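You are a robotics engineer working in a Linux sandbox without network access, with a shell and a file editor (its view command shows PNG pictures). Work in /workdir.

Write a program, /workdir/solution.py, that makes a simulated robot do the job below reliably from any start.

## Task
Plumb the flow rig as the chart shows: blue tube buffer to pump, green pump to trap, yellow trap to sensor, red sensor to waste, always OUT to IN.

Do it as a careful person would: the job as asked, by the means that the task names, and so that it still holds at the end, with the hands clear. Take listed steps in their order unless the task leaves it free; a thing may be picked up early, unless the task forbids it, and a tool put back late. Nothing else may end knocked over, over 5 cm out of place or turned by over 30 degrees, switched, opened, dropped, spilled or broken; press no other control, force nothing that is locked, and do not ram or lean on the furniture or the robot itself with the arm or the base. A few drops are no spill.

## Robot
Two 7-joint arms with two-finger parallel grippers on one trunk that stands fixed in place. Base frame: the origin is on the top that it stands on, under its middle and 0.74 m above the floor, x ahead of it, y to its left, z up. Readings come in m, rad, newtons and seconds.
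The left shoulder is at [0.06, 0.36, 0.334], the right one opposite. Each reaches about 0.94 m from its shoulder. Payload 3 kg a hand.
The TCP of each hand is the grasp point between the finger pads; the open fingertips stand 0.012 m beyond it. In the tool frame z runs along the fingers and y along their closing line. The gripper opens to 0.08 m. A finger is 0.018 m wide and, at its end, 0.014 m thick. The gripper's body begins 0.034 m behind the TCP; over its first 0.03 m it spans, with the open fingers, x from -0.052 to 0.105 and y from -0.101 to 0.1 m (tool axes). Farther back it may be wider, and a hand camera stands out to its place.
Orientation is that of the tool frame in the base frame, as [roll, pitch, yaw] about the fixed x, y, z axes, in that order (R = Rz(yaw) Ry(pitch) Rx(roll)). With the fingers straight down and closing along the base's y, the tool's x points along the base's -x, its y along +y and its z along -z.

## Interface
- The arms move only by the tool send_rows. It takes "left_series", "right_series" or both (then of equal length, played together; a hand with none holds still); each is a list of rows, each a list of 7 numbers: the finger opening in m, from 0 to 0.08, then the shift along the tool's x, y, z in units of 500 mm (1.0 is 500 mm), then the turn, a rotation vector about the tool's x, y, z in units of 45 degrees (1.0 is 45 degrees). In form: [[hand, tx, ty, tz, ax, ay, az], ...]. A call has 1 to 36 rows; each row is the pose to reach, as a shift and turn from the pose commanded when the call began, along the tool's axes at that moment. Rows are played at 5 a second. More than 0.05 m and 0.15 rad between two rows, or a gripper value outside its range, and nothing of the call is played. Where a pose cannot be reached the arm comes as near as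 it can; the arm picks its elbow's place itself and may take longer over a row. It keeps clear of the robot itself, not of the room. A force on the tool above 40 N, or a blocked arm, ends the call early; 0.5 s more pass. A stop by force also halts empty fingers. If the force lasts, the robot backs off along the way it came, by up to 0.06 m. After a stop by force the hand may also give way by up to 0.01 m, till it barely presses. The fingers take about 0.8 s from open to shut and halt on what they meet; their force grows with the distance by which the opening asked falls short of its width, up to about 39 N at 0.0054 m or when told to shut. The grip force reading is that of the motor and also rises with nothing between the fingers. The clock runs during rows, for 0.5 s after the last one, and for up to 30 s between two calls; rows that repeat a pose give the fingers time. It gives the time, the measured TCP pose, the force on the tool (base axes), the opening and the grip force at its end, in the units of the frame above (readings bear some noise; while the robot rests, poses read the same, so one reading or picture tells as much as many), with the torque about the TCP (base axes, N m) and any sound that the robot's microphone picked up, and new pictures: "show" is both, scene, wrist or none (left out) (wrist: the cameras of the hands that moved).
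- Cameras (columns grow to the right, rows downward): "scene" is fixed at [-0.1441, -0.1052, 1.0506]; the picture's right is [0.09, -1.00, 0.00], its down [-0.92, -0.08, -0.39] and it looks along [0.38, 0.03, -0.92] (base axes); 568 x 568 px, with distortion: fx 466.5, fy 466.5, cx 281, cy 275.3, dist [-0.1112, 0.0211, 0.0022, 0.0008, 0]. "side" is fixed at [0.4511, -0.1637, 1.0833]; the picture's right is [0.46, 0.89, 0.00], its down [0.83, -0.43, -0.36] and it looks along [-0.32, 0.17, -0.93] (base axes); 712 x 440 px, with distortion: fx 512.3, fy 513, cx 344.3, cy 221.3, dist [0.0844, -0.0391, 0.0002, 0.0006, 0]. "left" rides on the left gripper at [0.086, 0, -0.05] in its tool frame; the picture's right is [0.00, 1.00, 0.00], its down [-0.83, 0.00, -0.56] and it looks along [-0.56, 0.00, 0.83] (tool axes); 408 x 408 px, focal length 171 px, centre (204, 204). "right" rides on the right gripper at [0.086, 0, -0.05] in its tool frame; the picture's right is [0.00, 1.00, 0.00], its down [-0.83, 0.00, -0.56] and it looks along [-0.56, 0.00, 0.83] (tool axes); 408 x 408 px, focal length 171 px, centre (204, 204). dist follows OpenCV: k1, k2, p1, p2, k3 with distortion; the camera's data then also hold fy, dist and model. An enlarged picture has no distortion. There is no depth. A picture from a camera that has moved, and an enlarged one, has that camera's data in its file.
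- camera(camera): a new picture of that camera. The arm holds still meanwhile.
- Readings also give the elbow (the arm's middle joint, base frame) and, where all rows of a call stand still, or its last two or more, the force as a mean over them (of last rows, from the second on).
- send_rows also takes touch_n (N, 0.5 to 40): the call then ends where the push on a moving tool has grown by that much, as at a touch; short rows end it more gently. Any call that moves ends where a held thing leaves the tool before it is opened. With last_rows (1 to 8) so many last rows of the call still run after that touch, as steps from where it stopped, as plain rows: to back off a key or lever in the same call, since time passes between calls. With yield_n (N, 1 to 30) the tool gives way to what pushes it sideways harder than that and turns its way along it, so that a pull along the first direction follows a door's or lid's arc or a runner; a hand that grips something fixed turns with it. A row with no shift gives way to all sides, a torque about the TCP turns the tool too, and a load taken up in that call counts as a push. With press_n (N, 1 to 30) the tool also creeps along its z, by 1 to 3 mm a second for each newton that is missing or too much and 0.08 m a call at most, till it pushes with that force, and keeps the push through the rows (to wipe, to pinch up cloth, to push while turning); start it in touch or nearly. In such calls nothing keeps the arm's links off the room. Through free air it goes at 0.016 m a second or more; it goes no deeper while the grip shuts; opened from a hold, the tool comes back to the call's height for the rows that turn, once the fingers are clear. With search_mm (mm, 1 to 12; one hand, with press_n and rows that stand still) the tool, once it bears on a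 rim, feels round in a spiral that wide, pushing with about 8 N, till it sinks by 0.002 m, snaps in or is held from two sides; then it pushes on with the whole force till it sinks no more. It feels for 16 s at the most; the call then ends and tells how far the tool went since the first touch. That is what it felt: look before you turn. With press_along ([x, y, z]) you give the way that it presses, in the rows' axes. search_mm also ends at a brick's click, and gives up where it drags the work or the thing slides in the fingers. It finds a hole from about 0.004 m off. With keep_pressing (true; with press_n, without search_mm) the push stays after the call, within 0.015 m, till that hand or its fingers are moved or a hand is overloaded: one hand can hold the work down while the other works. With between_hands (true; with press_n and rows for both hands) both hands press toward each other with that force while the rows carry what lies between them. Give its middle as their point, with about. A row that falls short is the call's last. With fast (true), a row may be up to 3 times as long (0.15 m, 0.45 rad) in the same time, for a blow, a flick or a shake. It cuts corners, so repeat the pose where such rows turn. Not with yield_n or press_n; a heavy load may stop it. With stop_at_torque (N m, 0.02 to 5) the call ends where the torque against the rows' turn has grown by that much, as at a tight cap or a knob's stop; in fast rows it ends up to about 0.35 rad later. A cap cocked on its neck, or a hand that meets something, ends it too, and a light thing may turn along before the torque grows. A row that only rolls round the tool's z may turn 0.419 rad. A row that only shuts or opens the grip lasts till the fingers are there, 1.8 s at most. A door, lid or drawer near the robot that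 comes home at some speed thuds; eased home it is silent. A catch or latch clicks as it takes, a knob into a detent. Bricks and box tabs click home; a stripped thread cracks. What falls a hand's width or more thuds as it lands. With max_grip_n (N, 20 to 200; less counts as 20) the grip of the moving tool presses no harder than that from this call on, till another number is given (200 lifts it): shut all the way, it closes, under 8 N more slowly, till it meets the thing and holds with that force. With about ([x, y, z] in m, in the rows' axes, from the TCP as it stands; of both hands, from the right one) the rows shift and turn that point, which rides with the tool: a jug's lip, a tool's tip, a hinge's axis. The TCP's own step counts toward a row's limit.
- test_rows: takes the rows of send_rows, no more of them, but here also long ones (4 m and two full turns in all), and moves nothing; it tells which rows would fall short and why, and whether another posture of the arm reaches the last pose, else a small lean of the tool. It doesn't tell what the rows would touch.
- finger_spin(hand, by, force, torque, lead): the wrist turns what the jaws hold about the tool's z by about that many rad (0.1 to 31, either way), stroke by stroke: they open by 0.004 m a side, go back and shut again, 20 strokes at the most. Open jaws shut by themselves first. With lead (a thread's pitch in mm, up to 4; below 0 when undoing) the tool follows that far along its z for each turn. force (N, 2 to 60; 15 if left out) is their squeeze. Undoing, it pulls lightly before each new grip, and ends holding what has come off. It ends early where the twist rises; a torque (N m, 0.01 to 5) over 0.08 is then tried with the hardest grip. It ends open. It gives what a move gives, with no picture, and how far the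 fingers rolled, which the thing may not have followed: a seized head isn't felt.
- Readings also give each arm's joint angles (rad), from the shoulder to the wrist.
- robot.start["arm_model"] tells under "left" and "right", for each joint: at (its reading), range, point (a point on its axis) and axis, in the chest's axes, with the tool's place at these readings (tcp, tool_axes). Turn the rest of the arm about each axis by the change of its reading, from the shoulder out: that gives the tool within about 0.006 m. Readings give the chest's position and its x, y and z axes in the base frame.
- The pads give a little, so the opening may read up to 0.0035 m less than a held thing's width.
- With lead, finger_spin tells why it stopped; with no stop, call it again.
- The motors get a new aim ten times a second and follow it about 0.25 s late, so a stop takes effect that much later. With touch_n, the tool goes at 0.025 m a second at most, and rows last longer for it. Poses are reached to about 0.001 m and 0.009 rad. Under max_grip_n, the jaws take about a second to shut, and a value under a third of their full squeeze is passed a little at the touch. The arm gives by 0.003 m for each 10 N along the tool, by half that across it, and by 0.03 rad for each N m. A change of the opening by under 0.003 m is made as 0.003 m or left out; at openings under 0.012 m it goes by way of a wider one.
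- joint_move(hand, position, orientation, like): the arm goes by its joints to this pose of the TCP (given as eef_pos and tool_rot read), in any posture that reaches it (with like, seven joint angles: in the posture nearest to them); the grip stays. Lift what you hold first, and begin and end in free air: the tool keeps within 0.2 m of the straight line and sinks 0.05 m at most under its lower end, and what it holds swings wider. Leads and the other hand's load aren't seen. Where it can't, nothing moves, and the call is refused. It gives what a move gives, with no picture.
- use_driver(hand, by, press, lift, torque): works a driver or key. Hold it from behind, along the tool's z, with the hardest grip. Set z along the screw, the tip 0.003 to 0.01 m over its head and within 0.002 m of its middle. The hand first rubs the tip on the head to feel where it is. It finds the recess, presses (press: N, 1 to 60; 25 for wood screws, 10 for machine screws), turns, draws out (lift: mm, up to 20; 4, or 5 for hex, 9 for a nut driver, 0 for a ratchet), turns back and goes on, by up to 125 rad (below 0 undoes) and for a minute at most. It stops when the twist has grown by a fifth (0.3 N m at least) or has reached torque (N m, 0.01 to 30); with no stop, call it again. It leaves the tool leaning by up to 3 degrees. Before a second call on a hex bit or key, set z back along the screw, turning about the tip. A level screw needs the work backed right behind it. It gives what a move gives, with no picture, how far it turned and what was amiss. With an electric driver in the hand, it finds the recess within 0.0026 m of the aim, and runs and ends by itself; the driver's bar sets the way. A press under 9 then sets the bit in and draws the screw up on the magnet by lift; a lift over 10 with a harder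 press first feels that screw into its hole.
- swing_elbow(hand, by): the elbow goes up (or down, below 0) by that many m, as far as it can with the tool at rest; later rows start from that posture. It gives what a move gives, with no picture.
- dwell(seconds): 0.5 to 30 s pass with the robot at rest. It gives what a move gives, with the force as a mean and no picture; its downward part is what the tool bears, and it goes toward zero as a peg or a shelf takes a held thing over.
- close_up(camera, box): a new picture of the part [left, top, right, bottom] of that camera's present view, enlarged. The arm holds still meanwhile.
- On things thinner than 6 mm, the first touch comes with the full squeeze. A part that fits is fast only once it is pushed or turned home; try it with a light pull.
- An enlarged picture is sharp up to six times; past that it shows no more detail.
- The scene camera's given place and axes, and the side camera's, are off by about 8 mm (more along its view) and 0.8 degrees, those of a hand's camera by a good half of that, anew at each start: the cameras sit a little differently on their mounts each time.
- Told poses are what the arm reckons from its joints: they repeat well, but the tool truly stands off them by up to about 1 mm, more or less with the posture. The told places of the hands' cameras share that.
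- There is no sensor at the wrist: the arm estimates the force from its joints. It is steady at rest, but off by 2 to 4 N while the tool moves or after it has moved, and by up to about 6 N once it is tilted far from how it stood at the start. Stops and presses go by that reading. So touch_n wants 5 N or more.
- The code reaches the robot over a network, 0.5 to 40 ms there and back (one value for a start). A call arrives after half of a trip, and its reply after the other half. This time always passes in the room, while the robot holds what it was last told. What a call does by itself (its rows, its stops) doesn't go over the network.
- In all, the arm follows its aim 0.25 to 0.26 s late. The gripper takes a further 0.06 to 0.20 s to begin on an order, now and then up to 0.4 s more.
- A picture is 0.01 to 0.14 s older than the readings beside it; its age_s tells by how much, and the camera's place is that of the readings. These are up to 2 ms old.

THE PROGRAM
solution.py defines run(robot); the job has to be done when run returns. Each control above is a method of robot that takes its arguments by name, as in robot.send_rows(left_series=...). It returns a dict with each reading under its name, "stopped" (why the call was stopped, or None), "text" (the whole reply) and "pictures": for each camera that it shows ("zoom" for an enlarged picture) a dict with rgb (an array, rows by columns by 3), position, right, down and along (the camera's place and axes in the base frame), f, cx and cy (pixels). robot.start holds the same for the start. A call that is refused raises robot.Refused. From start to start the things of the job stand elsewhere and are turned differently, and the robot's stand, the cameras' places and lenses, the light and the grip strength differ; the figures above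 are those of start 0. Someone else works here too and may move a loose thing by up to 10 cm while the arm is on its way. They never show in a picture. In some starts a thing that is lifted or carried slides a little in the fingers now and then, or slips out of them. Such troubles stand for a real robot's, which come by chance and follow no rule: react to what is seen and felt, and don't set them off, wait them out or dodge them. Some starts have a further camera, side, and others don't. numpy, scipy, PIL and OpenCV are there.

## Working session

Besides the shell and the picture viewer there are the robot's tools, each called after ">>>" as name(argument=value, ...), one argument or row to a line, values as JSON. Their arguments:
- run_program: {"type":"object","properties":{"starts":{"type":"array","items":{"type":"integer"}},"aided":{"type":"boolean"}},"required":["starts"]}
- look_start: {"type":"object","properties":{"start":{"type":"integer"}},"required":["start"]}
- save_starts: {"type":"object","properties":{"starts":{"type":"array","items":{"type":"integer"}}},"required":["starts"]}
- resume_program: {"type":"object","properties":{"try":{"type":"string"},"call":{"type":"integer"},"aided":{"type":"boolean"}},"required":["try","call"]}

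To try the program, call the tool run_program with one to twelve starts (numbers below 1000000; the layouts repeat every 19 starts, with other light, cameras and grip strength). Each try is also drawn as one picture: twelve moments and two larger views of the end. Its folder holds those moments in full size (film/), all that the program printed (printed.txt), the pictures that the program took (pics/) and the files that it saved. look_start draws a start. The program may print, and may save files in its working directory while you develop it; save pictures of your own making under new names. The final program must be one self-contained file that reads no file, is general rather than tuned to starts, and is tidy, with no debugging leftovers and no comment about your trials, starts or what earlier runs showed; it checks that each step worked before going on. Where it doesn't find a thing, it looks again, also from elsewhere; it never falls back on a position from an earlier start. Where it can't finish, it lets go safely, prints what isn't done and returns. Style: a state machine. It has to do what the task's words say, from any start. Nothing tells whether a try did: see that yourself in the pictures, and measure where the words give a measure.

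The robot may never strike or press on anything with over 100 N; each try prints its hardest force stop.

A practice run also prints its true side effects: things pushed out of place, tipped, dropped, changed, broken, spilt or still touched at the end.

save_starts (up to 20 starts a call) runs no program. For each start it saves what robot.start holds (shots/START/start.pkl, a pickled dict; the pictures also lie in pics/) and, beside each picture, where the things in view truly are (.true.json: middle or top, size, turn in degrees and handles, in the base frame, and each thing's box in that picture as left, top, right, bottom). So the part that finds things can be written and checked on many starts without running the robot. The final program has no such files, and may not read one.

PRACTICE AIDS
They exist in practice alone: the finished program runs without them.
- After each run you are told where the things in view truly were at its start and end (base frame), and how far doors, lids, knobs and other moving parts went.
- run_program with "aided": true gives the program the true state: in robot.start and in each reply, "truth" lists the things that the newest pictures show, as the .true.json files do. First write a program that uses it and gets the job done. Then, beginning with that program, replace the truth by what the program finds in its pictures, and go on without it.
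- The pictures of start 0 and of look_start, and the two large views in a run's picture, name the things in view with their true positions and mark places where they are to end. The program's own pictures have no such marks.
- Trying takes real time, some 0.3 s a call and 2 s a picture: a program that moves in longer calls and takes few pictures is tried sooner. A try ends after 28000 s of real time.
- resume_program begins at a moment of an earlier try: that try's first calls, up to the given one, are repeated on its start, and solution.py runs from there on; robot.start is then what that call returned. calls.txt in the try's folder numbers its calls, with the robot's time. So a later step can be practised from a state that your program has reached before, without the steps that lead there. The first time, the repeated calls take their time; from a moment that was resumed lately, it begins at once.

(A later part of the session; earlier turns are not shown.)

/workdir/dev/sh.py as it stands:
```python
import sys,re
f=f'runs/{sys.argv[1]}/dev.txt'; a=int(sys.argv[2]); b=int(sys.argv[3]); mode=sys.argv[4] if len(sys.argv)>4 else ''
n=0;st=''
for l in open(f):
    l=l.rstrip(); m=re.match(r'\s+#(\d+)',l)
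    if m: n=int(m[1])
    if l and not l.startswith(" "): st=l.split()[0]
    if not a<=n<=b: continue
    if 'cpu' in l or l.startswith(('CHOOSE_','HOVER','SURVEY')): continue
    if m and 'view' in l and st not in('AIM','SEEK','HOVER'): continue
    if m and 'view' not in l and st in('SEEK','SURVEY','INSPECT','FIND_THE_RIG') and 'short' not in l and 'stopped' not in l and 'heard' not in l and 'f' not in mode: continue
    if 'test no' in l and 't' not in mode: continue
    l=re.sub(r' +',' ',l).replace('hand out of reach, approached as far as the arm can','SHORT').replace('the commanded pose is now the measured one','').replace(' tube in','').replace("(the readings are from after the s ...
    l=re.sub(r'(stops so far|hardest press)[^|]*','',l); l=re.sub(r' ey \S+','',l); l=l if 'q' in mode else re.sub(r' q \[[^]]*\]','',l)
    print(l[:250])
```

>>> run_program(
  starts=[2,3,5,6,14,16],
  aided=true,
)

```text
start 2: the program ran to its end; ended at 1726 s after 1523 calls; force stops 2, the hardest at 40 N; side effects: pressed on wallx- with the arm or base; picture: runs/036_start2/film.png
truly, at the start (base frame, m): yellow tube middle [0.024, 0.2, 0.003]; yellow connector middle [0.131, 0.192, 0.007], turned -108.0 degrees; yellow connector middle [0.115, 0.145, 0.007], turned -108.0 degrees; red tube middle [0.125, 0.006, 0.005]; red connector middle [0.214, 0.067, 0.007], turned -71.0 degrees; red connector middle [0.231, 0.014, 0.007], turned -70.0 degrees; blue tube middle [0.137, 0.01, 0.004]; blue connector middle [0.238, -0.027, 0.006], turned -124.0 degrees; blue connector middle [0.209, -0.068, 0.006], turned -123.0 degrees; green tube middle [0.059, -0.181, 0.003]; green connector middle [0.162, -0.155, 0.007], turned -90.0 degrees;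 green connector middle [0.163, -0.205, 0.007], turned -90.0 degrees; plumbing chart middle [0.522, -0.006, 0.133], turned -88.0 degrees
truly, at the end (base frame, m): yellow tube middle [0.176, 0.003, 0.025]; yellow connector middle [0.269, 0.086, 0.047], turned -90.0 degrees; yellow connector middle [0.269, -0.086, 0.047], turned -91.0 degrees; red tube middle [0.171, -0.183, 0.022]; red connector middle [0.269, -0.138, 0.047], turned -90.0 degrees; red connector middle [0.269, -0.224, 0.047], turned -90.0 degrees; blue tube middle [0.202, 0.126, 0.034]; blue connector middle [0.269, 0.224, 0.047], turned 91.0 degrees; blue connector middle [0.269, 0.026, 0.047], turned 90.0 degrees; green tube middle [0.175, 0.057, 0.025]; green connector middle [0.269, 0.138, 0.047], turned -90.0 degrees; green connector middle [0.269, -0.026, 0.047], turned -90.0 degrees
seek: stopped in row 12 (left hand): the arm was blocked (forearm on something outside); the commanded pose is now the measured one
seek: stopped in row 3 (left hand): the arm was blocked (forearm on something outside); the commanded pose is now the measured one
seek: stopped in row 3 (left hand): the arm was blocked (forearm on something outside); the commanded pose is now the measured one
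seek: stopped in row 3 (left hand): the arm was blocked (forearm on something outside); the commanded pose is now the measured one
seek: stopped in row 4 (left hand): the arm was blocked (forearm on something outside); the commanded pose is now the measured one
seek: stopped in row 3 (left hand): the arm was blocked (forearm on something outside); the commanded pose is now the measured one
lay_out: the tube is caught
lay_out: the tube is caught
hover: stopped in row 12 (left hand): the force on the tool passed its limit at 40 N (the readings are from after the stop); the commanded pose is now the measured one
seek: the hand doesn't come up
lay_out: the tube is caught
All four tubes are plugged in.
0:s!s!s!s!s!s!svsvtLsvtL!sIsvsvtPsvtLvtLsvs!svtL!sftLsvtLsvtsvsvtLsIsvsvtLsvsvtsvsvtsvsvtsvsvtLsvsvtP 1:tPsvtL!sfsv!svsvtLsItPtP 2:svtP 3:svtLsvtP 4:svtSsvtFP 5:svtLsvtP 6:svtLvtPI 7:svtSsvtFP

start 3: the program ran to its end; ended at 666 s after 500 calls; force stops 0; side effects: none; picture: runs/036_start3/film.png
truly, at the start (base frame, m): yellow tube middle [0.054, 0.146, 0.005]; yellow connector middle [0.151, 0.167, 0.007], turned -99.0 degrees; yellow connector middle [0.164, 0.122, 0.007], turned -92.0 degrees; red tube middle [0.124, 0.156, 0.003]; red connector middle [0.218, 0.208, 0.007], turned -74.0 degrees; red connector middle [0.23, 0.159, 0.007], turned -75.0 degrees; blue tube middle [0.139, -0.094, 0.003]; blue connector middle [0.225, -0.03, 0.007], turned -67.0 degrees; blue connector middle [0.244, -0.076, 0.007], turned -67.0 degrees; green tube middle [0.085, -0.156, 0.004]; green connector middle [0.17, -0.092, 0.007], turned -67.0 degrees; green connector middle [0.19, -0.138, 0.007], turned -66.0 degrees; plumbing chart middle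 [0.511, 0.031, 0.133], turned -93.0 degrees
truly, at the end (base frame, m): yellow tube middle [0.176, 0.053, 0.026]; yellow connector middle [0.269, 0.136, 0.047], turned -90.0 degrees; yellow connector middle [0.269, -0.036, 0.047], turned -90.0 degrees; red tube middle [0.174, -0.146, 0.02]; red connector middle [0.269, -0.089, 0.047], turned -88.0 degrees; red connector middle [0.269, -0.174, 0.047], turned -91.0 degrees; blue tube middle [0.18, 0.174, 0.023]; blue connector middle [0.269, 0.273, 0.047], turned -88.0 degrees; blue connector middle [0.269, 0.076, 0.047], turned -90.0 degrees; green tube middle [0.175, 0.106, 0.025]; green connector middle [0.269, 0.188, 0.047], turned -90.0 degrees; green connector middle [0.269, 0.024, 0.047], turned -90.0 degrees
stow: stopped (left hand): the held thing left the tool; the commanded pose is now the measured one
All four tubes are plugged in.
0:svtP 1:svtP 2:svtP 3:svtP 4:svtSsvtFP 5:svtP 6:svtLvtPI 7:svtS!ssvtFPRI

start 5: the program ran to its end; ended at 1531 s after 3626 calls; force stops 0; side effects: none; picture: runs/036_start5/film.png
truly, at the start (base frame, m): yellow tube middle [0.088, 0.118, 0.004]; yellow connector middle [0.179, 0.173, 0.007], turned -73.0 degrees; yellow connector middle [0.195, 0.126, 0.007], turned -73.0 degrees; red tube middle [0.162, 0.117, 0.003]; red connector middle [0.242, 0.188, 0.007], turned -62.0 degrees; red connector middle [0.265, 0.143, 0.007], turned -62.0 degrees; blue tube middle [0.111, -0.078, 0.003]; blue connector middle [0.216, -0.059, 0.007], turned -94.0 degrees; blue connector middle [0.213, -0.109, 0.007], turned -94.0 degrees; green tube middle [0.058, -0.185, 0.003]; green connector middle [0.145, -0.123, 0.007], turned -68.0 degrees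; green connector middle [0.164, -0.169, 0.007], turned -68.0 degrees; plumbing chart middle [0.532, -0.052, 0.133], turned -91.0 degrees
truly, at the end (base frame, m): yellow tube middle [0.176, 0.001, 0.025]; yellow connector middle [0.269, 0.086, 0.047], turned -90.0 degrees; yellow connector middle [0.269, -0.086, 0.046], turned -90.0 degrees; red tube middle [0.18, -0.185, 0.037]; red connector middle [0.269, -0.138, 0.047], turned 90.0 degrees; red connector middle [0.269, -0.224, 0.047], turned 90.0 degrees; blue tube middle [0.18, 0.125, 0.024]; blue connector middle [0.269, 0.224, 0.047], turned -90.0 degrees; blue connector middle [0.269, 0.026, 0.047], turned -90.0 degrees; green tube middle [0.175, 0.054, 0.028]; green connector middle [0.269, 0.138, 0.047], turned -89.0 degrees; green connector middle [0.269, -0.026, 0.047], turned -90.0 degrees
lay_out: the tube is caught
All four tubes are plugged in.
0:svtP 1:svtP 2:svtP 3:svtLsvtP 4:svtSsvtFP 5:svtPR 6:svsvsvsftLsvsvsvsftLsvsvsvsftLsvsvsvsftLsvsvsvsfsvsvsvsfssvsvsvsftLsvsvsvsftLsvtL!sftLsvtLsvtPI 7:svtSsvtFPRI

start 6: the program ran to its end; ended at 1129 s after 799 calls; force stops 0; side effects: none; picture: runs/036_start6/film.png
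truly, at the start (base frame, m): yellow tube middle [0.084, 0.117, 0.004]; yellow connector middle [0.157, 0.195, 0.007], turned -57.0 degrees; yellow connector middle [0.185, 0.154, 0.007], turned -59.0 degrees; red tube middle [0.101, 0.074, 0.004]; red connector middle [0.216, 0.074, 0.007], turned -99.0 degrees; red connector middle [0.187, 0.024, 0.007], turned -99.0 degrees; blue tube middle [0.076, -0.106, 0.003]; blue connector middle [0.179, -0.079, 0.007], turned -89.0 degrees; blue connector middle [0.18, -0.129, 0.007], turned -89.0 degrees; green tube middle [0.146, -0.151, 0.003]; green connector middle [0.255, -0.138, 0.007], turned -124.0 degrees; green connector middle [0.228, -0.179, 0.007], turned -124.0 degrees; plumbing chart middle [0.519, 0.09, 0.133], turned -94.0 degrees
truly, at the end (base frame, m): yellow tube middle [0.178, 0.005, 0.022]; yellow connector middle [0.269, 0.086, 0.047], turned -90.0 degrees; yellow connector middle [0.269, -0.086, 0.047], turned -90.0 degrees; red tube middle [0.171, -0.184, 0.023]; red connector middle [0.269, -0.224, 0.047], turned 90.0 degrees; red connector middle [0.269, -0.138, 0.047], turned 90.0 degrees; blue tube middle [0.18, 0.125, 0.024]; blue connector middle [0.269, 0.224, 0.047], turned -90.0 degrees; blue connector middle [0.269, 0.026, 0.047], turned -90.0 degrees; green tube middle [0.185, 0.033, 0.026]; green connector middle [0.269, 0.138, 0.047], turned -90.0 degrees; green connector middle [0.269, -0.026, 0.047], turned -90.0 degrees
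lay_out: stopped in row 1 (right hand): the arm was blocked (arm near the robot's body); the commanded pose is now the measured one
fetch: it found no way there; nothing moved
All four tubes are plugged in.
0:svtPPLsvtP 1:svtP 2:svtLsvtLsvtLsvtLsvtP 3:svtL!svtP 4:svsvtFP 5:tSsvtP 6:tSsvtLvsvtLsvtLsvtLsvtPI 7:svsvtF!svtFP

start 14: the program ran to its end; ended at 1364 s after 1512 calls; force stops 0; side effects: none; picture: runs/036_start14/film.png
truly, at the start (base frame, m): yellow tube middle [0.08, 0.19, 0.004]; yellow connector middle [0.175, 0.243, 0.007], turned -72.0 degrees; yellow connector middle [0.182, 0.199, 0.007], turned -70.0 degrees; red tube middle [0.123, 0.137, 0.004]; red connector middle [0.223, 0.161, 0.007], turned -95.0 degrees; red connector middle [0.23, 0.109, 0.007], turned -91.0 degrees; blue tube middle [0.067, -0.118, 0.003]; blue connector middle [0.151, -0.053, 0.007], turned -66.0 degrees; blue connector middle [0.171, -0.099, 0.007], turned -66.0 degrees; green tube middle [0.137, -0.152, 0.003]; green connector middle [0.239, -0.11, 0.007], turned -95.0 degrees; green connector middle [0.235, -0.16, 0.007], turned -95.0 degrees; plumbing chart middle [0.507, -0.003, 0.133], turned -91.0 degrees
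truly, at the end (base frame, m): yellow tube middle [0.177, 0.003, 0.024]; yellow connector middle [0.269, 0.086, 0.047], turned -90.0 degrees; yellow connector middle [0.269, -0.086, 0.047], turned -90.0 degrees; red tube middle [0.454, 0.519, 0.004]; red connector middle [0.434, 0.623, 0.003], turned -158.0 degrees; red connector middle [0.404, 0.609, 0.007], turned -166.0 degrees; blue tube middle [0.18, 0.125, 0.024]; blue connector middle [0.269, 0.224, 0.047], turned -90.0 degrees; blue connector middle [0.269, 0.026, 0.047], turned -90.0 degrees; green tube middle [0.176, 0.046, 0.025]; green connector middle [0.269, 0.138, 0.047], turned -90.0 degrees; green connector middle [0.269, -0.026, 0.047], turned -90.0 degrees
Not done: red tube in SENSOR OUT; red tube in WASTE IN
0:svtLvtP 1:svtP 2:svtLsvtP 3:svtP 4:svsvtFP 5:tSsvtP 6:tSsvsvsvsvsvsvsvsvsvsvsvsvsvsvsvsvsvsvsvsvsvsvsvsvssvsvsvsvsvsvsvsvsvsvsvsvsvsvsvsvsvsvsvsvsvsvsvsvs 7:svsvsvsvsvsvsvsvsvsvsvsvsvsvsvsvsvsvsvsvsvsvsvsvsvssvsvsvsvsvsvsvsvsvsvsvsvsvsvsvsvsvsvsvsvsvsvsvsvsI

start 16: the program ran to its end; ended at 679 s after 505 calls; force stops 0; side effects: none; picture: runs/036_start16/film.png
truly, at the start (base frame, m): yellow tube middle [0.077, 0.197, 0.004]; yellow connector middle [0.174, 0.243, 0.007], turned -77.0 degrees; yellow connector middle [0.181, 0.2, 0.007], turned -75.0 degrees; red tube middle [0.144, 0.163, 0.003]; red connector middle [0.25, 0.175, 0.007], turned -96.0 degrees; red connector middle [0.244, 0.126, 0.007], turned -97.0 degrees; blue tube middle [0.117, 0.069, 0.003]; blue connector middle [0.223, 0.057, 0.007], turned -110.0 degrees; blue connector middle [0.206, 0.01, 0.007], turned -110.0 degrees; green tube middle [0.137, -0.192, 0.003]; green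 connector middle [0.243, -0.196, 0.007], turned -106.0 degrees; green connector middle [0.23, -0.244, 0.007], turned -106.0 degrees; plumbing chart middle [0.517, 0.011, 0.133], turned -86.0 degrees
truly, at the end (base frame, m): yellow tube middle [0.177, 0.004, 0.023]; yellow connector middle [0.269, 0.086, 0.047], turned -90.0 degrees; yellow connector middle [0.269, -0.086, 0.047], turned -90.0 degrees; red tube middle [0.172, -0.186, 0.022]; red connector middle [0.269, -0.138, 0.047], turned -90.0 degrees; red connector middle [0.269, -0.224, 0.047], turned -90.0 degrees; blue tube middle [0.18, 0.125, 0.024]; blue connector middle [0.269, 0.224, 0.047], turned -90.0 degrees; blue connector middle [0.269, 0.026, 0.047], turned -90.0 degrees; green tube middle [0.175, 0.056, 0.025]; green connector middle [0.269, 0.138, 0.047], turned -90.0 degrees; green connector middle [0.269, -0.026, 0.046], turned -89.0 degrees
All four tubes are plugged in.
0:svtP 1:svtP 2:svtP 3:svtLsvtP 4:svsvtFP 5:tSsvtP 6:svtLsvtPI 7:svtSsvtFP
```

```bash
cd /workdir; for s in 2 3 5 6; do echo == $s; python3 dev/sum.py 036_start$s | cut -c1-330; done; echo == 14; python3 dev/sum.py 036_start14 | cut -c1-300 | head -20; echo == 16; python3 dev/sum.py 036_start16
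```

```text
== 2

#40 y:TRAPO r v11 c(131,192,6 h-18 p0 q91) c(115,145,6 h-17 p0 q91) G(y-28 t-28 s-7 $0.5) w11.8 STOW
#75 r:WASTI l v16 c(231,13,7 h20 p-3 q94) c(214,67,7 h19 p-4 q94) G(y20 t18 s-1 $0.3) w11.8 STOW !the arm was blocked (forearm on  [RECOVER] !the arm was blocked (forearm on  [RECOVER] !the arm was blocked (forearm on  [RECOVER] !the arm was blocked (forearm on  [RECOVER] !the arm was blocked (forearm on  [RECOVER] !the arm was 
#140 b:BUFFO r v21 c(250,-47,6 h-70 p0 q93) c(210,-61,6 h-69 p0 q93) G(y-29 t18 s-7 $4.6 plug) w11.8 aim25 P <snap@162>
#171 b:BUFFO r v27 c(237,-30,6 h-57 p0 q91) G(y-17 t30 s-16 $5.9 side-2,-6) w10.9 L(206,105,23 y-0 t20)->220,105
#202 b:BUFFO r v32 c(240,18,13 h-31 p-27 q78) G(y-16 t13 s-31 $4.7) w3.4 touch L(208,32,28 y-16 t13) <pop@226> !the tube is caught [RECOVER] [INSPECT]
#246 b:BUFFO r v40 c(259,23,17 h-6 p-3 q80) c(233,25,15 h168 p-7 q72) G(y-6 t22 s-11 $0.3 plug) moved[-5.8, 1.1]q0.61
#265 b:BUFFO r v45 c(259,23,17 h-6 p-3 q80) c(234,25,15 h169 p-7 q72) G(y-6 t22 s-7 $0.1 plug) moved[-5.7, 1.1]q0.61 w11.8 aim49 P <snap@287>
#296 b:PUMPI r v51 c(244,223,19 h-16 p-34 q82) G(y5 t-15 s-60 $5.4) w3.6 L(200,232,28 y5 t-15) !the tube is caught [RECOVER]
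#327 b:PUMPI r FOLLOW v56 c(194,182,13 h-55 p0 q0)
#397 b:PUMPI l v60 c(244,225,25 h-38 p-8 q82) G(y-32 t-28 s-85 $14.2) !the force on the tool passed its [RECOVER]
#514 b:PUMPI l v64 c(243,224,26 h-40 p-5 q81)
#644 b:PUMPI r v68 c(242,224,27 h-17 p-24 q78) G(y-7 t7 s-7 $1.4 plug) w11.8 touch <pop@663> aim72 None L(199,45,33 y-0 t21)->205,45 [INSPECT]
#686 b:BUFFO r v76 c(230,43,18 h1 p-4 q79) c(201,45,18 h-4 p-11 q75) G(y-4 t13 s-7 $0.1 plug) w11.4 aim80 L(205,164,21 y0 t24)->220,165
#711 b:BUFFO r v81 c(239,153,7 h-23 p-3 q77) c(226,165,10 h-8 p-20 q72) G(y3 t13 s-39 $4.8) w2.8 L(186,176,18 y30 t13)->219,195
#736 b:BUFFO r v86 c(237,162,8 h-1 p-8 q94) c(217,190,10 h19 p-18 q91) G(y-11 t22 s-7 $3.6 plug) w12.0 aim90 P <snap@758> !the hand doesn't come up [RECOVER]
#773 b:BUFFO r v92 c(254,38,20 h0 p-31 q82) G(y25 t13 s-66 $4.7) w3.2 L(195,26,28 y25 t13) !the tube is caught [RECOVER]
#802 b:BUFFO r FOLLOW v97 c(223,-0,23 h-18 p0 q0) G(y-21 t-15 s-111 $6.6) w2.9 L(154,105,17 y30 t-15)->211,85
#830 b:BUFFO r v102 c(244,26,30 h151 p36 q73) G(y1 t13 s-7 $7.1) w12.0 L(244,23,31 y1 t13)->252,24
#854 b:BUFFO r v107 c(238,24,33 h175 p32 q68) G(y5 t7 s5 $7.4) w5.0
#879 b:BUFFO l v112 c(243,25,33 h-7 p-22 q69) G(y-7 t-0 s-16 $4.7) moved[-2.9, 1.1]q0.69
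#895 b:BUFFO l v117 c(248,25,29 h-5 p-27 q74) G(y-5 t-0 s-11 $5.0 plug) moved[-4.7, 1.3]q0.72 w11.5 L <pop@915>(205,75,18 y0 t27)->220,75 [INSPECT]
#943 b:BUFFO r v125 c(236,99,8 h15 p-6 q83) c(224,86,8 h-17 p-6 q76) G(y-15 t22 s-16 $3.1) moved[-4.6, -0.6]q0.68
#962 b:BUFFO r v130 c(236,99,8 h15 p-6 q83) c(224,86,8 h-17 p-8 q77) G(y2 t13 s-34 $4.2) touch w2.6 L(185,151,23 y0 t14)->220,150
#987 b:BUFFO r v135 c(220,147,8 h-1 p-6 q76) c(205,142,14 h-25 p17 q72) G(y-1 t13 s-16 $2.6) moved[-6.5, 0.8]q0.65
#1003 b:BUFFO r v140 c(220,147,8 h0 p-6 q75) c(205,142,14 h-24 p17 q72) G(y-0 t13 s-16 $2.6) moved[-6.5, 0.7]q0.65 touch w31.4
#1022 b:BUFFO r v145 c(220,147,8 h-1 p-6 q75) c(206,141,10 h-23 p4 q73) G(y-21 t-0 s-11 $4.1) moved[-3.8, 0.7]q0.66
#1038 b:BUFFO r v150 c(220,147,8 h-1 p-5 q75) c(205,141,14 h-25 p17 q72) G(y-21 t-0 s-11 $4.2) moved[-3.7, 1.0]q0.66 touch w39.4
#1057 b:BUFFO r v155 c(220,147,8 h0 p-6 q75) c(207,142,9 h-21 p0 q73) G(y-11 t22 s-11 $3.5 plug) moved[-5.8, -1.6]q0.7
#1076 b:BUFFO r v160 c(220,147,8 h0 p-6 q75) c(207,142,9 h-22 p0 q73) G(y-22 t7 s-16 $3.6) moved[-3.7, -1.2]q0.7 w2.5
#1100 b:BUFFO l v165 c(223,140,8 h-14 p-7 q76) c(206,138,10 h-37 p4 q73) G(y16 t13 s5 $5.2) moved[-5.2, 0.2]q0.63
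#1119 b:BUFFO l v170 c(223,140,8 h-14 p-7 q77) c(206,138,10 h-36 p3 q73) G(y6 t7 s5 $5.1) moved[-5.6, 0.8]q0.65 w11.9 L(224,60,16 y0 t14)->220,60
#1151 b:BUFFO r v175 c(196,88,7 h6 p4 q93) c(220,64,8 h-2 p-6 q93) G(y-32 t18 s-7 $3.8 plug) w11.6 aim179 P <snap@1173>
#1182 b:BUFFO r v181 c(233,71,7 h35 p4 q90) G(y15 t30 s-7 $0.9 plug) w11.6 aim185 P <snap@1206>
#1219 g:TRAPI l v187 c(162,-156,6 h0 p0 q93) c(163,-206,6 h0 p0 q93) G(y0 t7 s-7 $1.7) w11.6 L(198,-16,17 y0 t7)->205,-15
#1251 g:TRAPI r v192 c(207,-16,6 h9 p0 q94) G(y9 t13 s-7 $0.0 plug) w11.6 aim196 P <snap@1275>
#1281 g:PUMPO r v198 c(168,-63,6 h-70 p0 q92) G(y-50 t13 s-7 $1.2 plug) w11.9 aim202 P <snap@1305>
#1318 y:TRAPO r v204 c(327,-512,6 h-109 p0 q92) c(430,-508,6 h-91 p0 q92) G(y-91 t13 s-7 $0.0 plug) w11.6 FETCH aim208 P <snap@1347>
#1357 y:SENSI l v210 c(249,-115,6 h-44 p0 q89) G(y-4 t30 s-16 $4.4) w11.0 L(191,-89,23 y-0 t20)->205,-90
#1388 y:SENSI l v215 c(207,-97,6 h-46 p0 q90) G(y-16 t13 s-7 $0.7 plug) w11.9 aim219 P <snap@1412>
#1422 r:WASTI l v221 c(355,511,6 h100 p0 q94) c(433,500,10 h95 p-23 q93) G(y95 t-0 s-7 $0.1 plug) w11.8 FETCH aim225 P <snap@1453>
#1459 r:SENSO l v227 c(258,-142,6 h10 p0 q93) G(y-0 t26 s-16 $2.8) w11.6 L(191,-134,23 y-0 t16)->205,-135
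#1483 r:SENSO l v231 c(220,-121,6 h26 p0 q93) G(y6 t13 s-7 $0.5 plug) w11.8 aim235 P <snap@1508> [INSPECT] [FINISH]
== 3

#40 y:TRAPO r v11 c(164,123,7 h-1 p-4 q92) c(152,168,7 h-9 p-5 q92) G(y-9 t-0 s-11 $1.9) w11.3 STOW
#75 r:WASTI l v16 c(229,160,6 h16 p0 q95) c(217,208,6 h16 p0 q95) G(y36 t30 s-16 $1.8) w10.6 STOW <thud, thud@98> !stopped (left hand): the held th [RECOVER]
#111 b:BUFFO r v21 c(226,-30,6 h23 p0 q93) c(245,-76,6 h23 p0 q92) G(y23 t26 s-7 $0.1 plug) w11.5 aim25 P <snap@176>
#185 b:PUMPI r v27 c(186,-2,6 h-71 p0 q92) G(y-41 t13 s-7 $1.0 plug) touch w11.8 aim31 P <snap@221>
#230 g:TRAPI r v33 c(184,120,20 h51 p3 q90) G(y61 t22 s-7 $1.9 plug) w11.6 aim37 P <snap@254>
#260 g:PUMPO r v39 c(190,-14,6 h-62 p0 q91) G(y-22 t13 s-7 $1.9 plug) w11.8 aim43 P <snap@290>
#303 y:TRAPO r v45 c(365,-517,6 h-100 p0 q94) c(430,-511,9 h-93 p-12 q93) G(y-93 t13 s-7 $0.0 plug) w11.8 FETCH aim49 P <snap@332>
#338 y:SENSI r v51 c(206,-80,6 h-61 p0 q90) G(y-31 t7 s-7 $1.1 plug) w11.5 aim55 P <snap@362>
#375 r:WASTI l v57 c(350,521,11 h136 p-29 q90) G(y106 t-0 s-7 $1.0 plug) w11.8 FETCH aim61 P <snap@406>
#412 r:SENSO l v63 c(226,-142,6 h42 p0 q90) G(y12 t13 s-7 $1.9 plug side-1,6) w11.5 aim67 L(188,-90,17 y0 t13)->204,-90
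#440 r:SENSO l v68 c(212,-76,6 h37 p0 q91) G(y17 t22 s-7 $0.6 plug) w11.6 aim72 P <snap@465> [INSPECT] [RESEAT] [INSPECT] [FINISH]
== 5

#40 y:TRAPO r v11 c(180,173,6 h17 p0 q93) c(195,126,6 h17 p0 q92) G(y17 t-0 s-7 $1.1) w11.5 STOW
#75 r:WASTI l v16 c(242,189,6 h26 p0 q94) c(266,143,6 h27 p0 q93) G(y30 t13 s-60 $2.9) w3.2 STOW
#114 b:BUFFO r v21 c(216,-60,6 h-4 p0 q93) c(212,-110,6 h-4 p0 q93) G(y-4 t26 s-7 $0.2 plug) w11.5 aim25 P <snap@136>
#145 b:PUMPI r v27 c(197,73,6 h-48 p0 q91) G(y-38 t13 s-7 $0.6 plug) w11.8 aim31 P <snap@169>
#182 g:TRAPI l v33 c(146,-123,6 h22 p0 q93) c(164,-170,6 h22 p0 q93) G(y22 t-0 s-7 $1.7) w11.8 L(198,-30,15 y-0 t-0)->205,-30
#214 g:TRAPI r v38 c(205,-30,6 h1 p0 q93) c(173,-154,37 h-39 p-20 q82) G(y1 t13 s-7 $0.0 plug) w11.7 aim42 P <snap@238>
#244 g:PUMPO r v44 c(175,-66,6 h-67 p0 q92) G(y-57 t13 s-7 $0.9 plug) w11.8 aim48 P <snap@268>
#281 y:TRAPO r v50 c(396,-524,6 h-85 p0 q91) c(432,-508,9 h-91 p-14 q89) G(y-91 t13 s-7 $0.0 plug) w11.8 FETCH aim54 P <snap@310>
#323 y:SENSI l v56 c(203,-134,6 h-62 p0 q92) G(y-32 t13 s-7 $0.8 plug) w11.8 aim60 P <snap@347>
#357 r:WASTI l v62 c(435,556,7 h73 p-3 q94) c(357,534,7 h146 p4 q91) G(y73 t22 s-7 $0.1 plug) w11.7 FETCH aim66 P <snap@388>
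#394 r:SENSO l v68 c(248,-180,6 h63 p0 q93)
#622 r:SENSO r v72 c(246,-180,8 h68 p7 q87)
#638 r:SENSO l v76 c(248,-180,6 h63 p0 q92)
#867 r:SENSO l FOLLOW v80 c(80,-470,3 h-106 p0 q0) G(y-103 t13 s-239 $15.4) w2.7 L(166,-249,28 y-103 t13)->189,-154
#1016 r:SENSO l v85 c(266,-155,6 h69 p0 q93)
#1091 r:SENSO r v89 c(266,-156,8 h73 p6 q89)
#1107 r:SENSO l v93 c(266,-155,6 h69 p0 q93)
#1230 r:SENSO l FOLLOW v97 c(205,-484,2 h-76 p0 q0) G(y-97 t13 s-232 $14.8) w3.2 L(166,-253,29 y-97 t13)->189,-154
#1289 r:SENSO l v102 c(269,-152,6 h66 p0 q92)
#1442 r:SENSO r v106 c(268,-152,8 h70 p7 q88)
#1458 r:SENSO l v110 c(269,-152,6 h66 p0 q92)
#1610 r:SENSO l FOLLOW v114 c(209,-481,2 h-76 p0 q0) G(y-112 t13 s-240 $15.6) w2.9 L(169,-246,28 y-112 t13)->189,-154
#1684 r:SENSO r v119 c(268,-153,8 h70 p7 q88)
#1700 r:SENSO l v123 c(269,-153,6 h66 p0 q92)
#1857 r:SENSO r v127 c(268,-153,8 h70 p7 q88)
#1869 r:SENSO r FOLLOW v131 c(195,-480,2 h-79 p0 q0) G(y-101 t13 s-241 $16.2) w3.0 L(168,-243,28 y-102 t13)->189,-154
#1933 r:SENSO l v136 c(270,-151,7 h69 p3 q92)
#2064 r:SENSO r v140 c(268,-151,8 h73 p8 q88)
#2080 r:SENSO l v144 c(270,-151,6 h69 p0 q92)
#2230 r:SENSO l FOLLOW v148 c(263,-172,4 h70 p0 q0)
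#2449 r:SENSO r v152 c(269,-152,8 h73 p7 q88)
#2465 r:SENSO l v156 c(270,-151,7 h69 p3 q92)
#2595 r:SENSO r v160 c(269,-151,8 h72 p6 q88)
#2607 r:SENSO r FOLLOW v164 c(199,-480,2 h-79 p0 q0)
#2668 r:SENSO l v168 c(270,-151,6 h69 p0 q92)
#2801 r:SENSO r v172 c(268,-151,8 h72 p6 q88)
#2817 r:SENSO l v176 c(270,-151,7 h70 p3 q92)
#2946 r:SENSO l FOLLOW v180 c(212,-478,2 h-75 p0 q0) G(y-106 t13 s-231 $13.3) w3.0 L(166,-251,28 y-106 t13)->189,-154
#2970 r:SENSO l v185 c(270,-151,6 h66 p0 q92)
#3105 r:SENSO r v189 c(268,-151,8 h71 p7 q88)
#3121 r:SENSO l v193 c(270,-151,6 h66 p0 q93)
#3270 r:SENSO l FOLLOW v197 c(270,-175,3 h63 p0 q0) G(y-114 t13 s-141 $13.2) w2.7 L(125,-164,20 y-105 t13)->212,-144
#3457 r:SENSO l v202 c(264,-207,7 h-4 p-4 q91) G(y-1 t-15 s-97 $7.2) w4.3 L(178,-203,28 y-0 t-15) !the tube is caught [RECOVER]
#3487 r:SENSO l FOLLOW v207 c(56,-390,2 h-111 p0 q0) G(y34 t-28 s-246 $15.2) w2.9 L(174,-203,29 y34 t-28)->189,-154
#3515 r:SENSO r v212 c(241,-128,6 h54 p0 q92) G(y-0 t-0 s-42 $9.7) w2.9 L(188,-45,16 y-0 t-0)->230,-45
#3556 r:SENSO l v217 c(208,-27,9 h52 p-13 q88) G(y42 t18 s-7 $2.7 plug side-6,-5) w11.5 aim221 P <snap@3580> [INSPECT] [RESEAT] [RESEAT] [INSPECT] [FINISH]
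== 6

#40 y:TRAPO r v11 c(158,195,6 h33 p0 q94) c(186,154,6 h31 p0 q93) G(y31 t-0 s-7 $1.1) w11.8 STOW
#75 r:WASTI l v16 c(223,38,6 h67 p0 q94) c(182,56,6 h62 p0 q92) G(y52 t13 s-7 $1.5 plug) w11.8 STOW
#121 b:BUFFO r v21 c(181,-128,6 h2 p0 q93) c(180,-79,6 h1 p0 q92) G(y1 t22 s-11 $0.8 plug) w11.6 aim25 P aim26 P aim27 L(218,180,28 y0 t12)->220,180
#176 b:BUFFO r v29 c(211,181,6 h-3 p0 q94) c(198,93,6 h-23 p0 q92) G(y17 t26 s-7 $0.8 plug) w11.6 aim33 P <snap@198>
#204 b:PUMPI r v35 c(208,92,6 h-41 p0 q89) G(y-31 t13 s-7 $0.4 plug) w11.9 aim39 P <snap@228>
#237 g:TRAPI r v41 c(228,-179,6 h-34 p0 q89) c(256,-137,6 h-33 p0 q88) G(y-13 t30 s-7 $2.0 plug) w11.8 L(216,-45,21 y-0 t20) !the arm was blocked (arm near th [RECOVER]
#301 g:TRAPI r v46 c(220,-43,6 h-2 p0 q92) c(222,-148,6 h-34 p0 q89) G(y-2 t13 s-7 $0.0 plug) w11.8 aim50 P <snap@325>
#331 g:PUMPO r v52 c(224,-75,6 h-81 p0 q93) G(y-33 t13 s-69 $4.9) w3.0 L(164,-15,33 y-0 t3)->221,-24
#362 g:PUMPO r v57 c(208,-42,6 h-79 p0 q93) G(y-39 t13 s-59 $5.2) w3.1 L(164,-46,34 y0 t3)->220,-45
#393 g:PUMPO r v62 c(201,-70,6 h-79 p0 q93) G(y-39 t13 s-1 $5.0) w12.0 L(205,-15,15 y0 t13)->205,-15
#424 g:PUMPO r v67 c(244,-2,6 h-46 p0 q89) G(y-3 t-0 s-94 $7.3) w2.8 L(150,-4,30 y-45 t-10)->217,-24
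#452 g:PUMPO r v72 c(194,-79,6 h-82 p0 q93) G(y-52 t22 s-7 $1.2 plug) w12.0 aim76 P <snap@476>
#489 y:TRAPO r v78 c(428,-507,9 h-86 p-17 q93) c(511,-513,6 h-77 p0 q92) G(y-77 t13 s-7 $0.0 plug) w11.8 FETCH aim82 P <snap@518>
#528 y:SENSI l v84 c(180,-138,8 h-69 p-9 q92) G(y-59 t13 s-7 $0.6 plug) w11.8 aim88 P <snap@552>
#565 r:WASTI l v90 c(428,509,10 h87 p-19 q94) c(490,519,8 h88 p5 q94) G(y88 t30 s-7 $0.8 plug) w11.8 FETCH !it found no way there; nothing m [RECOVER]
#589 r:WASTI l v94 c(415,498,9 h90 p-17 q93) G(y90 t7 s-7 $0.0 plug) w11.3 FETCH aim98 P <snap@620>
#626 r:SENSO l v100 c(250,-170,10 h2 p-19 q89) G(y2 t13 s-16 $2.7) w11.5 L(188,-135,20 y-0 t22)->204,-135
#650 r:SENSO l v104
#663 r:SENSO l v108 c(215,-1,12 h54 p-36 q89) G(y38 t-15 s-79 $6.2) w3.1 L(152,-149,16 y-30 t-15)->205,-161
#691 r:SENSO l v113 c(252,-157,10 h-8 p-24 q90) G(y-8 t18 s-16 $4.5) w11.4 L(211,-135,22 y0 t32)->229,-135
#722 r:SENSO l v118 c(232,-133,10 h5 p-22 q90) G(y5 t7 s-11 $0.4 plug) w11.4 aim122 L(174,-134,22 y-0 t17)->189,-135
#756 r:SENSO l v124 c(201,-127,10 h19 p-23 q93) G(y19 t7 s-7 $0.2 plug) w11.5 aim128 P <snap@780> [INSPECT] [FINISH]
== 14

#40 y:TRAPO r v11 c(175,244,6 h18 p0 q94) c(182,200,6 h20 p0 q94) G(y20 t-15 s-7 $1.8) w11.7 STOW
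#75 r:WASTI l v16 c(228,150,6 h73 p0 q93) c(272,125,6 h74 p0 q93) G(y37 t13 s-85 $5.3) w2.7 STOW
#114 b:BUFFO r v21 c(151,-53,6 h24 p0 q94) c(171,-99,6 h23 p0 q92) G(y24 t-0 s-7 $1.7) w11.7 L(213,90,14 y-0 t-0)->220,90
#136 b:BUFFO r v25 c(222,90,6 h7 p0 q94) G(y7 t26 s-7 $0.4 plug) w11.7 aim29 P <snap@158>
#164 b:PUMPI r v31 c(197,68,6 h-49 p0 q91) G(y-39 t13 s-7 $0.6 plug) w12.0 aim35 P <snap@188>
#197 g:TRAPI r v37 c(240,-110,6 h-5 p0 q92) c(236,-160,6 h-5 p0 q92) G(y-5 t13 s-7 $0.2 plug) w11.7 aim41 P <snap@221>
#230 g:PUMPO r v43 c(223,-71,6 h-66 p0 q93) G(y-40 t13 s-68 $4.8) w3.0 L(164,-15,34 y-0 t3)->220,-23
#261 g:PUMPO r v48 c(193,-68,6 h-76 p0 q94) G(y-46 t18 s-7 $1.4 plug) w12.0 aim52 P <snap@285>
#298 y:TRAPO r v54 c(481,-539,6 h-101 p0 q94) c(428,-508,7 h-93 p-5 q94) G(y-101 t13 s-7 $0.0 plug) w11.7 FETCH aim58 P <snap@327>
#337 y:SENSI l v60 c(216,-135,8 h-56 p-7 q90) G(y-26 t7 s-7 $0.9 plug) w11.7 aim64 P <snap@361>
#371 r:WASTI l v66
#380 r:WASTI l v69
#389 r:WASTI l v72
#405 r:WASTI l v76
#417 r:WASTI l v80
#429 r:WASTI l v84
#445 r:WASTI r v88
#454 r:WASTI r v91
#463 r:WASTI r v94
== 16

#40 y:TRAPO r v11 c(176,242,6 h13 p0 q94) c(182,200,7 h16 p-4 q93) G(y6 t-0 s-7 $3.6) w11.5 STOW
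#117 r:WASTI l v16 c(250,175,6 h-5 p0 q94) c(244,126,6 h-7 p0 q94) G(y23 t30 s-11 $1.2) w11.5 STOW
#156 b:BUFFO r v21 c(206,10,6 h-20 p0 q93) c(223,57,6 h-20 p0 q93) G(y-20 t26 s-7 $0.2 plug) w11.5 aim25 P <snap@178>
#187 b:PUMPI r v27 c(204,29,6 h-56 p0 q91) G(y-36 t18 s-7 $0.6 plug) w11.8 aim31 P <snap@211>
#224 g:TRAPI l v33 c(230,-244,6 h-16 p0 q92) c(244,-196,6 h-16 p0 q92) G(y-16 t22 s-7 $1.7 plug) w11.5 L(200,-30,22 y0 t12)->205,-30
#256 g:TRAPI r v38 c(210,-31,6 h14 p0 q94) G(y14 t13 s-7 $0.1 plug) w11.5 aim42 P <snap@280>
#286 g:PUMPO r v44 c(185,-66,6 h-64 p0 q92) G(y-64 t13 s-11 $1.0 plug) w11.8 aim48 P <snap@313>
#326 y:TRAPO r v50 c(471,-528,6 h-97 p0 q92) c(427,-508,8 h-87 p-9 q89) G(y-97 t13 s-7 $0.0 plug) w11.5 FETCH aim54 P <snap@355>
#365 y:SENSI l v56 c(202,-129,8 h-57 p-10 q90) G(y-37 t7 s-7 $0.6 plug) w11.5 aim60 P <snap@389>
#399 r:WASTI l v62 c(430,517,10 h100 p-19 q93) c(329,472,6 h133 p0 q90) G(y100 t7 s-7 $0.0 plug) w11.5 FETCH aim66 P <snap@430>
#436 r:SENSO l v68 c(252,-85,6 h29 p0 q88) G(y28 t13 s-46 $4.3) w2.2 L(160,-134,17 y0 t13)->205,-135
#466 r:SENSO l v73 c(210,-102,6 h34 p0 q92) G(y34 t13 s-7 $0.0 plug) w11.5 aim77 P <snap@490> [INSPECT] [FINISH]
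```

```bash
cd /workdir; python3 dev/sh.py 036_start2 85 140 fq
```

```text
 #87 104.5 l p [0.2184 0.0077 0.0539] [20.1 17.8 -0.1] F [-1.0, 1.1, 1.0] w 0.021 q [ 2.2 0.4 -0.9 2.7 -0.1 0.2 1.8]
 #88 view 19
 fit red [-1. -0.1 0. ] -0.4 0.86
TAKE red WASTE IN left
 #89 106.9 l T p [0.2303 0.0139 0.016 ] [20.1 17.8 -0.1] F [-0.1, 0.7, 0.0] w 0.021 q [ 2. 0.5 -0.7 2.7 0.1 0.1 1.7]
 #90 108.4 l p [0.2303 0.0139 0.016 ] [20.1 17.8 -0.1] F [-0.1, 0.6, 0.0] w 0.0118 q [ 2. 0.5 -0.7 2.7 0.1 0.1 1.7]
 #91 109.5 l p [0.2234 0.011 0.039 ] [20.1 17.8 -0.1] F [0.3, 0.9, 0.1] w 0.0118 q [ 2.1 0.4 -0.8 2.7 0. 0.1 1.7]
STOW red WASTE IN left
 #93 113.3 l p [0.2591 0.0101 0.2902] [ 0.3 -4.7 0.3] F [-0.5, -1.0, 0.4] w 0.0118 q [ 2. -0.6 -1. 2.5 -0.5 1.1 1.4]
 #94 115.0 join l p [ 0.2998 -0.0002 0.4399] [ -0. -20. 0.1] F [-0.2, 0.5, -0.1] w 0.0118 q [ 1.4 -0.3 -0.5 2.1 0.1 1.6 0.9]
 #95 117.1 join l p [0.31 0.1391 0.4403] [ -0. -20.3 0.2] F [-1.7, 0.0, 2.1] w 0.0118 q [ 1.1 -0.6 -0.4 2.3 0.1 1.7 0.8]
 #96 118.8 join l p [0.3097 0.2797 0.4405] [ 0. -20.1 0.2] F [0.4, -0.1, -1.7] w 0.0118 q [ 0.4 -0.7 -0.1 2.4 0. 1.8 0.4]
 #97 120.9 join l p [0.3302 0.4294 0.4403] [ 0.1 -19.8 0.1] F [-0.3, 0.5, -0.3] w 0.0118 q [-0.4 -0.7 0.2 2.4 -0. 1.8 -0.3]
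 #98 123.7 join l p [0.4201 0.4891 0.4399] [89.8 0.2 0.1] F [-1.1, -1.0, 0.5] w 0.0118 q [-0.4 -0.6 0. 2.3 0. 1.4 1.2]
 #100 128.6 l p [0.4307 0.4989 0.0424] [90.1 17.8 0.1] F [-0.9, 1.5, 0.1] w 0.0118 q [ 0.4 0.4 -0.7 2.7 -0.7 0.1 2. ]
 #101 130.5 l T p [0.4297 0.5004 0.0171] [90.1 18.2 -0. ] F [-0.8, 0.7, 1.6] w 0.0118 q [ 0.4 0.5 -0.7 2.7 -0.5 -0. 1.9]
 #102 131.6 l p [0.4297 0.5004 0.0171] [90.1 18.2 -0. ] F [-0.9, 0.6, 1.4] w 0.0227 q [ 0.4 0.5 -0.7 2.7 -0.5 -0. 1.9]
 #103 133.7 l p [0.4302 0.4936 0.0396] [90.1 18.2 -0. ] F [-1.1, 1.9, -0.7] w 0.0227 q [ 0.5 0.4 -0.8 2.7 -0.5 0.1 1.8]
SEEK blue BUFFER OUT left
 #105 138.3 l p [0.4348 0.4746 0.2159] [36.3 7.6 3.4] F [0.8, 0.6, 0.3] w 0.0798 q [ 0.8 -0.6 -1.1 2.7 -0.9 0.9 1. ] the left forearm leant on something, up to 56 N | | | stopped in row 12 (left hand): the arm was blocked (forearm on something outsid
 SETBACK stopped in row 12 (left hand): the arm was blocked (forearm on something outside); 
RECOVER blue BUFFER OUT left
 #106 139.2 l p [0.4349 0.4747 0.216 ] [36.3 7.6 3.4] F [0.8, 0.6, 0.4] w 0.0798 q [ 0.8 -0.6 -1.1 2.7 -0.9 0.9 1. ] | 
 #107 140.6 l p [0.4498 0.4743 0.2411] [36.3 7.5 3.4] F [-0.7, 1.1, -0.6] w 0.0798 q [ 0.8 -0.6 -1.1 2.7 -0.9 0.9 1. ] | 
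SEEK blue BUFFER OUT left
 #109 143.6 l p [0.4466 0.4706 0.251 ] [28. 5.8 3.3] F [-1.6, 1.3, 0.1] w 0.0798 q [ 0.8 -0.7 -1. 2.7 -0.8 1. 0.8] the left forearm leant on something, up to 87 N | | | stopped in row 3 (left hand): the arm was blocked (forearm on something outside);
 SETBACK stopped in row 3 (left hand): the arm was blocked (forearm on something outside); 
RECOVER blue BUFFER OUT left
 #110 144.6 l p [0.4466 0.4706 0.251 ] [28. 5.8 3.3] F [-1.6, 1.2, 0.1] w 0.0798 q [ 0.8 -0.7 -1. 2.7 -0.8 1. 0.8] | 
 #111 145.9 l p [0.4613 0.4704 0.2758] [28. 5.8 3.3] F [-1.6, 0.4, 1.5] w 0.0798 q [ 0.8 -0.7 -1. 2.6 -0.8 1. 0.8] | 
SEEK blue BUFFER OUT left
 #113 149.9 l p [0.4548 0.4674 0.2795] [19.4 4. 2.7] F [-0.4, 0.2, 1.1] w 0.0798 q [ 0.8 -0.7 -1. 2.6 -0.7 1. 0.6] the left forearm leant on something, up to 83 N | | | stopped in row 3 (left hand): the arm was blocked (forearm on something outside);
 SETBACK stopped in row 3 (left hand): the arm was blocked (forearm on something outside); 
RECOVER blue BUFFER OUT left
 #114 150.8 l p [0.4547 0.4674 0.2795] [19.5 4. 2.7] F [-0.2, 0.0, 1.1] w 0.0798 q [ 0.8 -0.7 -1. 2.6 -0.7 1. 0.6] | 
 #115 152.2 l p [0.4692 0.4672 0.3047] [19.5 4. 2.7] F [-0.1, -0.3, 0.7] w 0.0798 q [ 0.8 -0.7 -1. 2.5 -0.7 1.1 0.6] | 
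SEEK blue BUFFER OUT left
 #117 156.5 l p [0.4538 0.4635 0.2963] [8.6 2. 1.9] F [-1.2, 0.6, 0.0] w 0.0798 q [ 0.8 -0.7 -0.9 2.6 -0.7 1.1 0.4] the left forearm leant on something, up to 89 N | | | stopped in row 3 (left hand): the arm was blocked (forearm on something outside)
 SETBACK stopped in row 3 (left hand): the arm was blocked (forearm on something outside); 
RECOVER blue BUFFER OUT left
 #118 157.4 l p [0.4537 0.4635 0.2963] [8.6 2. 1.9] F [-1.1, 0.5, -0.1] w 0.0798 q [ 0.8 -0.7 -0.9 2.6 -0.7 1.1 0.4] | 
 #119 158.8 l p [0.4692 0.4633 0.3215] [8.7 1.9 1.9] F [0.5, 1.8, 0.9] w 0.0798 q [ 0.8 -0.7 -0.9 2.5 -0.6 1.1 0.4] | 
SEEK blue BUFFER OUT left
 #121 160.0 l p [0.4419 0.461 0.2921] [0.7 0.2 0.3] F [-0.5, 0.8, 0.4] w 0.0798 q [ 0.8 -0.7 -1. 2.6 -0.7 1.1 0.3] the left forearm leant on something, up to 16 N | | | stopped in row 4 (left hand): the arm was blocked (forearm on something outside);
 SETBACK stopped in row 4 (left hand): the arm was blocked (forearm on something outside); 
RECOVER blue BUFFER OUT left
 #122 160.9 l p [0.442 0.4609 0.2921] [0.7 0.2 0.3] F [-0.3, 0.7, 0.5] w 0.0798 q [ 0.8 -0.7 -1. 2.6 -0.7 1.1 0.3] | 
 #123 162.2 l p [0.457 0.4605 0.317 ] [0.7 0.2 0.3] F [-0.2, 0.2, 0.7] w 0.0798 q [ 0.8 -0.7 -0.9 2.5 -0.6 1.2 0.3] | 
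SEEK blue BUFFER OUT left
 #125 163.2 l p [0.4423 0.4602 0.2929] [ 0.1 -0.1 -0. ] F [0.5, 0.3, 0.8] w 0.0798 q [ 0.8 -0.7 -1. 2.6 -0.7 1.1 0.3] the left forearm leant on something, up to 34 N | | | stopped in row 3 (left hand): the arm was blocked (forearm on something outsid
 SETBACK stopped in row 3 (left hand): the arm was blocked (forearm on something outside); 
RECOVER blue BUFFER OUT left
 #126 164.2 l p [0.442 0.4601 0.2924] [ 0.1 -0.1 -0. ] F [0.2, 0.1, 0.6] w 0.0798 q [ 0.8 -0.7 -1. 2.6 -0.7 1.1 0.3] the left forearm leant on something, up to 11 N | | 
 #127 165.0 l p [0.4426 0.461 0.2941] [ 0.2 -0. -0. ] F [0.2, 0.8, 0.4] w 0.0798 q [ 0.8 -0.7 -1. 2.6 -0.7 1.1 0.3] the left forearm leant on something, up to 31 N | | | stopped in row 2 (left hand): the arm was blocked; 
 #128 166.3 l p [0.4425 0.4598 0.3226] [ 0.2 -0. -0.1] F [0.0, -0.8, 0.1] w 0.0798 q [ 0.8 -0.8 -0.9 2.5 -0.6 1.2 0.3] the left forearm leant on something, up to 11 N | | 
SEEK blue BUFFER OUT left
 #130 167.5 l p [0.4395 0.4606 0.29 ] [ 0.2 -0. -0.1] F [-0.2, 1.1, 1.9] w 0.0798 q [ 0.8 -0.7 -1. 2.6 -0.7 1.1 0.3] | 
 #131 169.8 join l p [0.4401 0.4603 0.29 ] [-0.2 0.2 0.1] F [-0.5, 0.0, 0.6] w 0.0798 q [-0.2 -0.4 -0. 2.6 -0. 0.9 -0.3] | 
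 #132 172.3 join l p [0.46 0.48 0.5503] [-0.2 0.1 -0.2] F [-0.2, 0.6, 1.4] w 0.0798 q [ 0.8 -0.6 -0.7 1.9 -0.4 1.7 0.1] | 
 #133 174.3 join l p [ 0.2496 -0.0199 0.2892] [-0.1 -0. 0.2] F [-0.3, 1.5, 0.0] w 0.0798 q [ 1.1 -0.3 -0. 2.5 -0. 0.9 1.1] | 
 #135 175.9 l p [ 0.2598 -0.0002 0.2407] [ 0.1 -19.9 -0.4] F [1.3, 0.1, 1.2] w 0.0798 q [ 1.1 -0.2 -0.2 2.5 0.3 1. 0.8] | 
 #136 view 20
 #138 177.7 l p [ 0.25 -0.0202 0.2901] [ 0.1 -0.3 -0. ] F [0.6, -0.1, 0.5] w 0.0798 q [ 1.1 -0.3 0. 2.5 0. 0.9 1.1] | 
 #139 180.5 join l p [0.4603 0.4789 0.5497] [-0.2 0.2 0. ] F [-0.8, -1.0, 0.9] w 0.0798 q [ 0.8 -0.6 -0.7 1.9 -0.4 1.7 0.1] | 
 #140 182.5 join r p [0.2497 0.0201 0.2897] [-0.2 0.2 -0.3] F [-0.2, 0.3, 1.7] w 0.0226 q [ 1.1 -0.3 -0. 2.5 -0. 0.9 1.1] | 
 target [ 0.2302 -0.055 0.0064]
```

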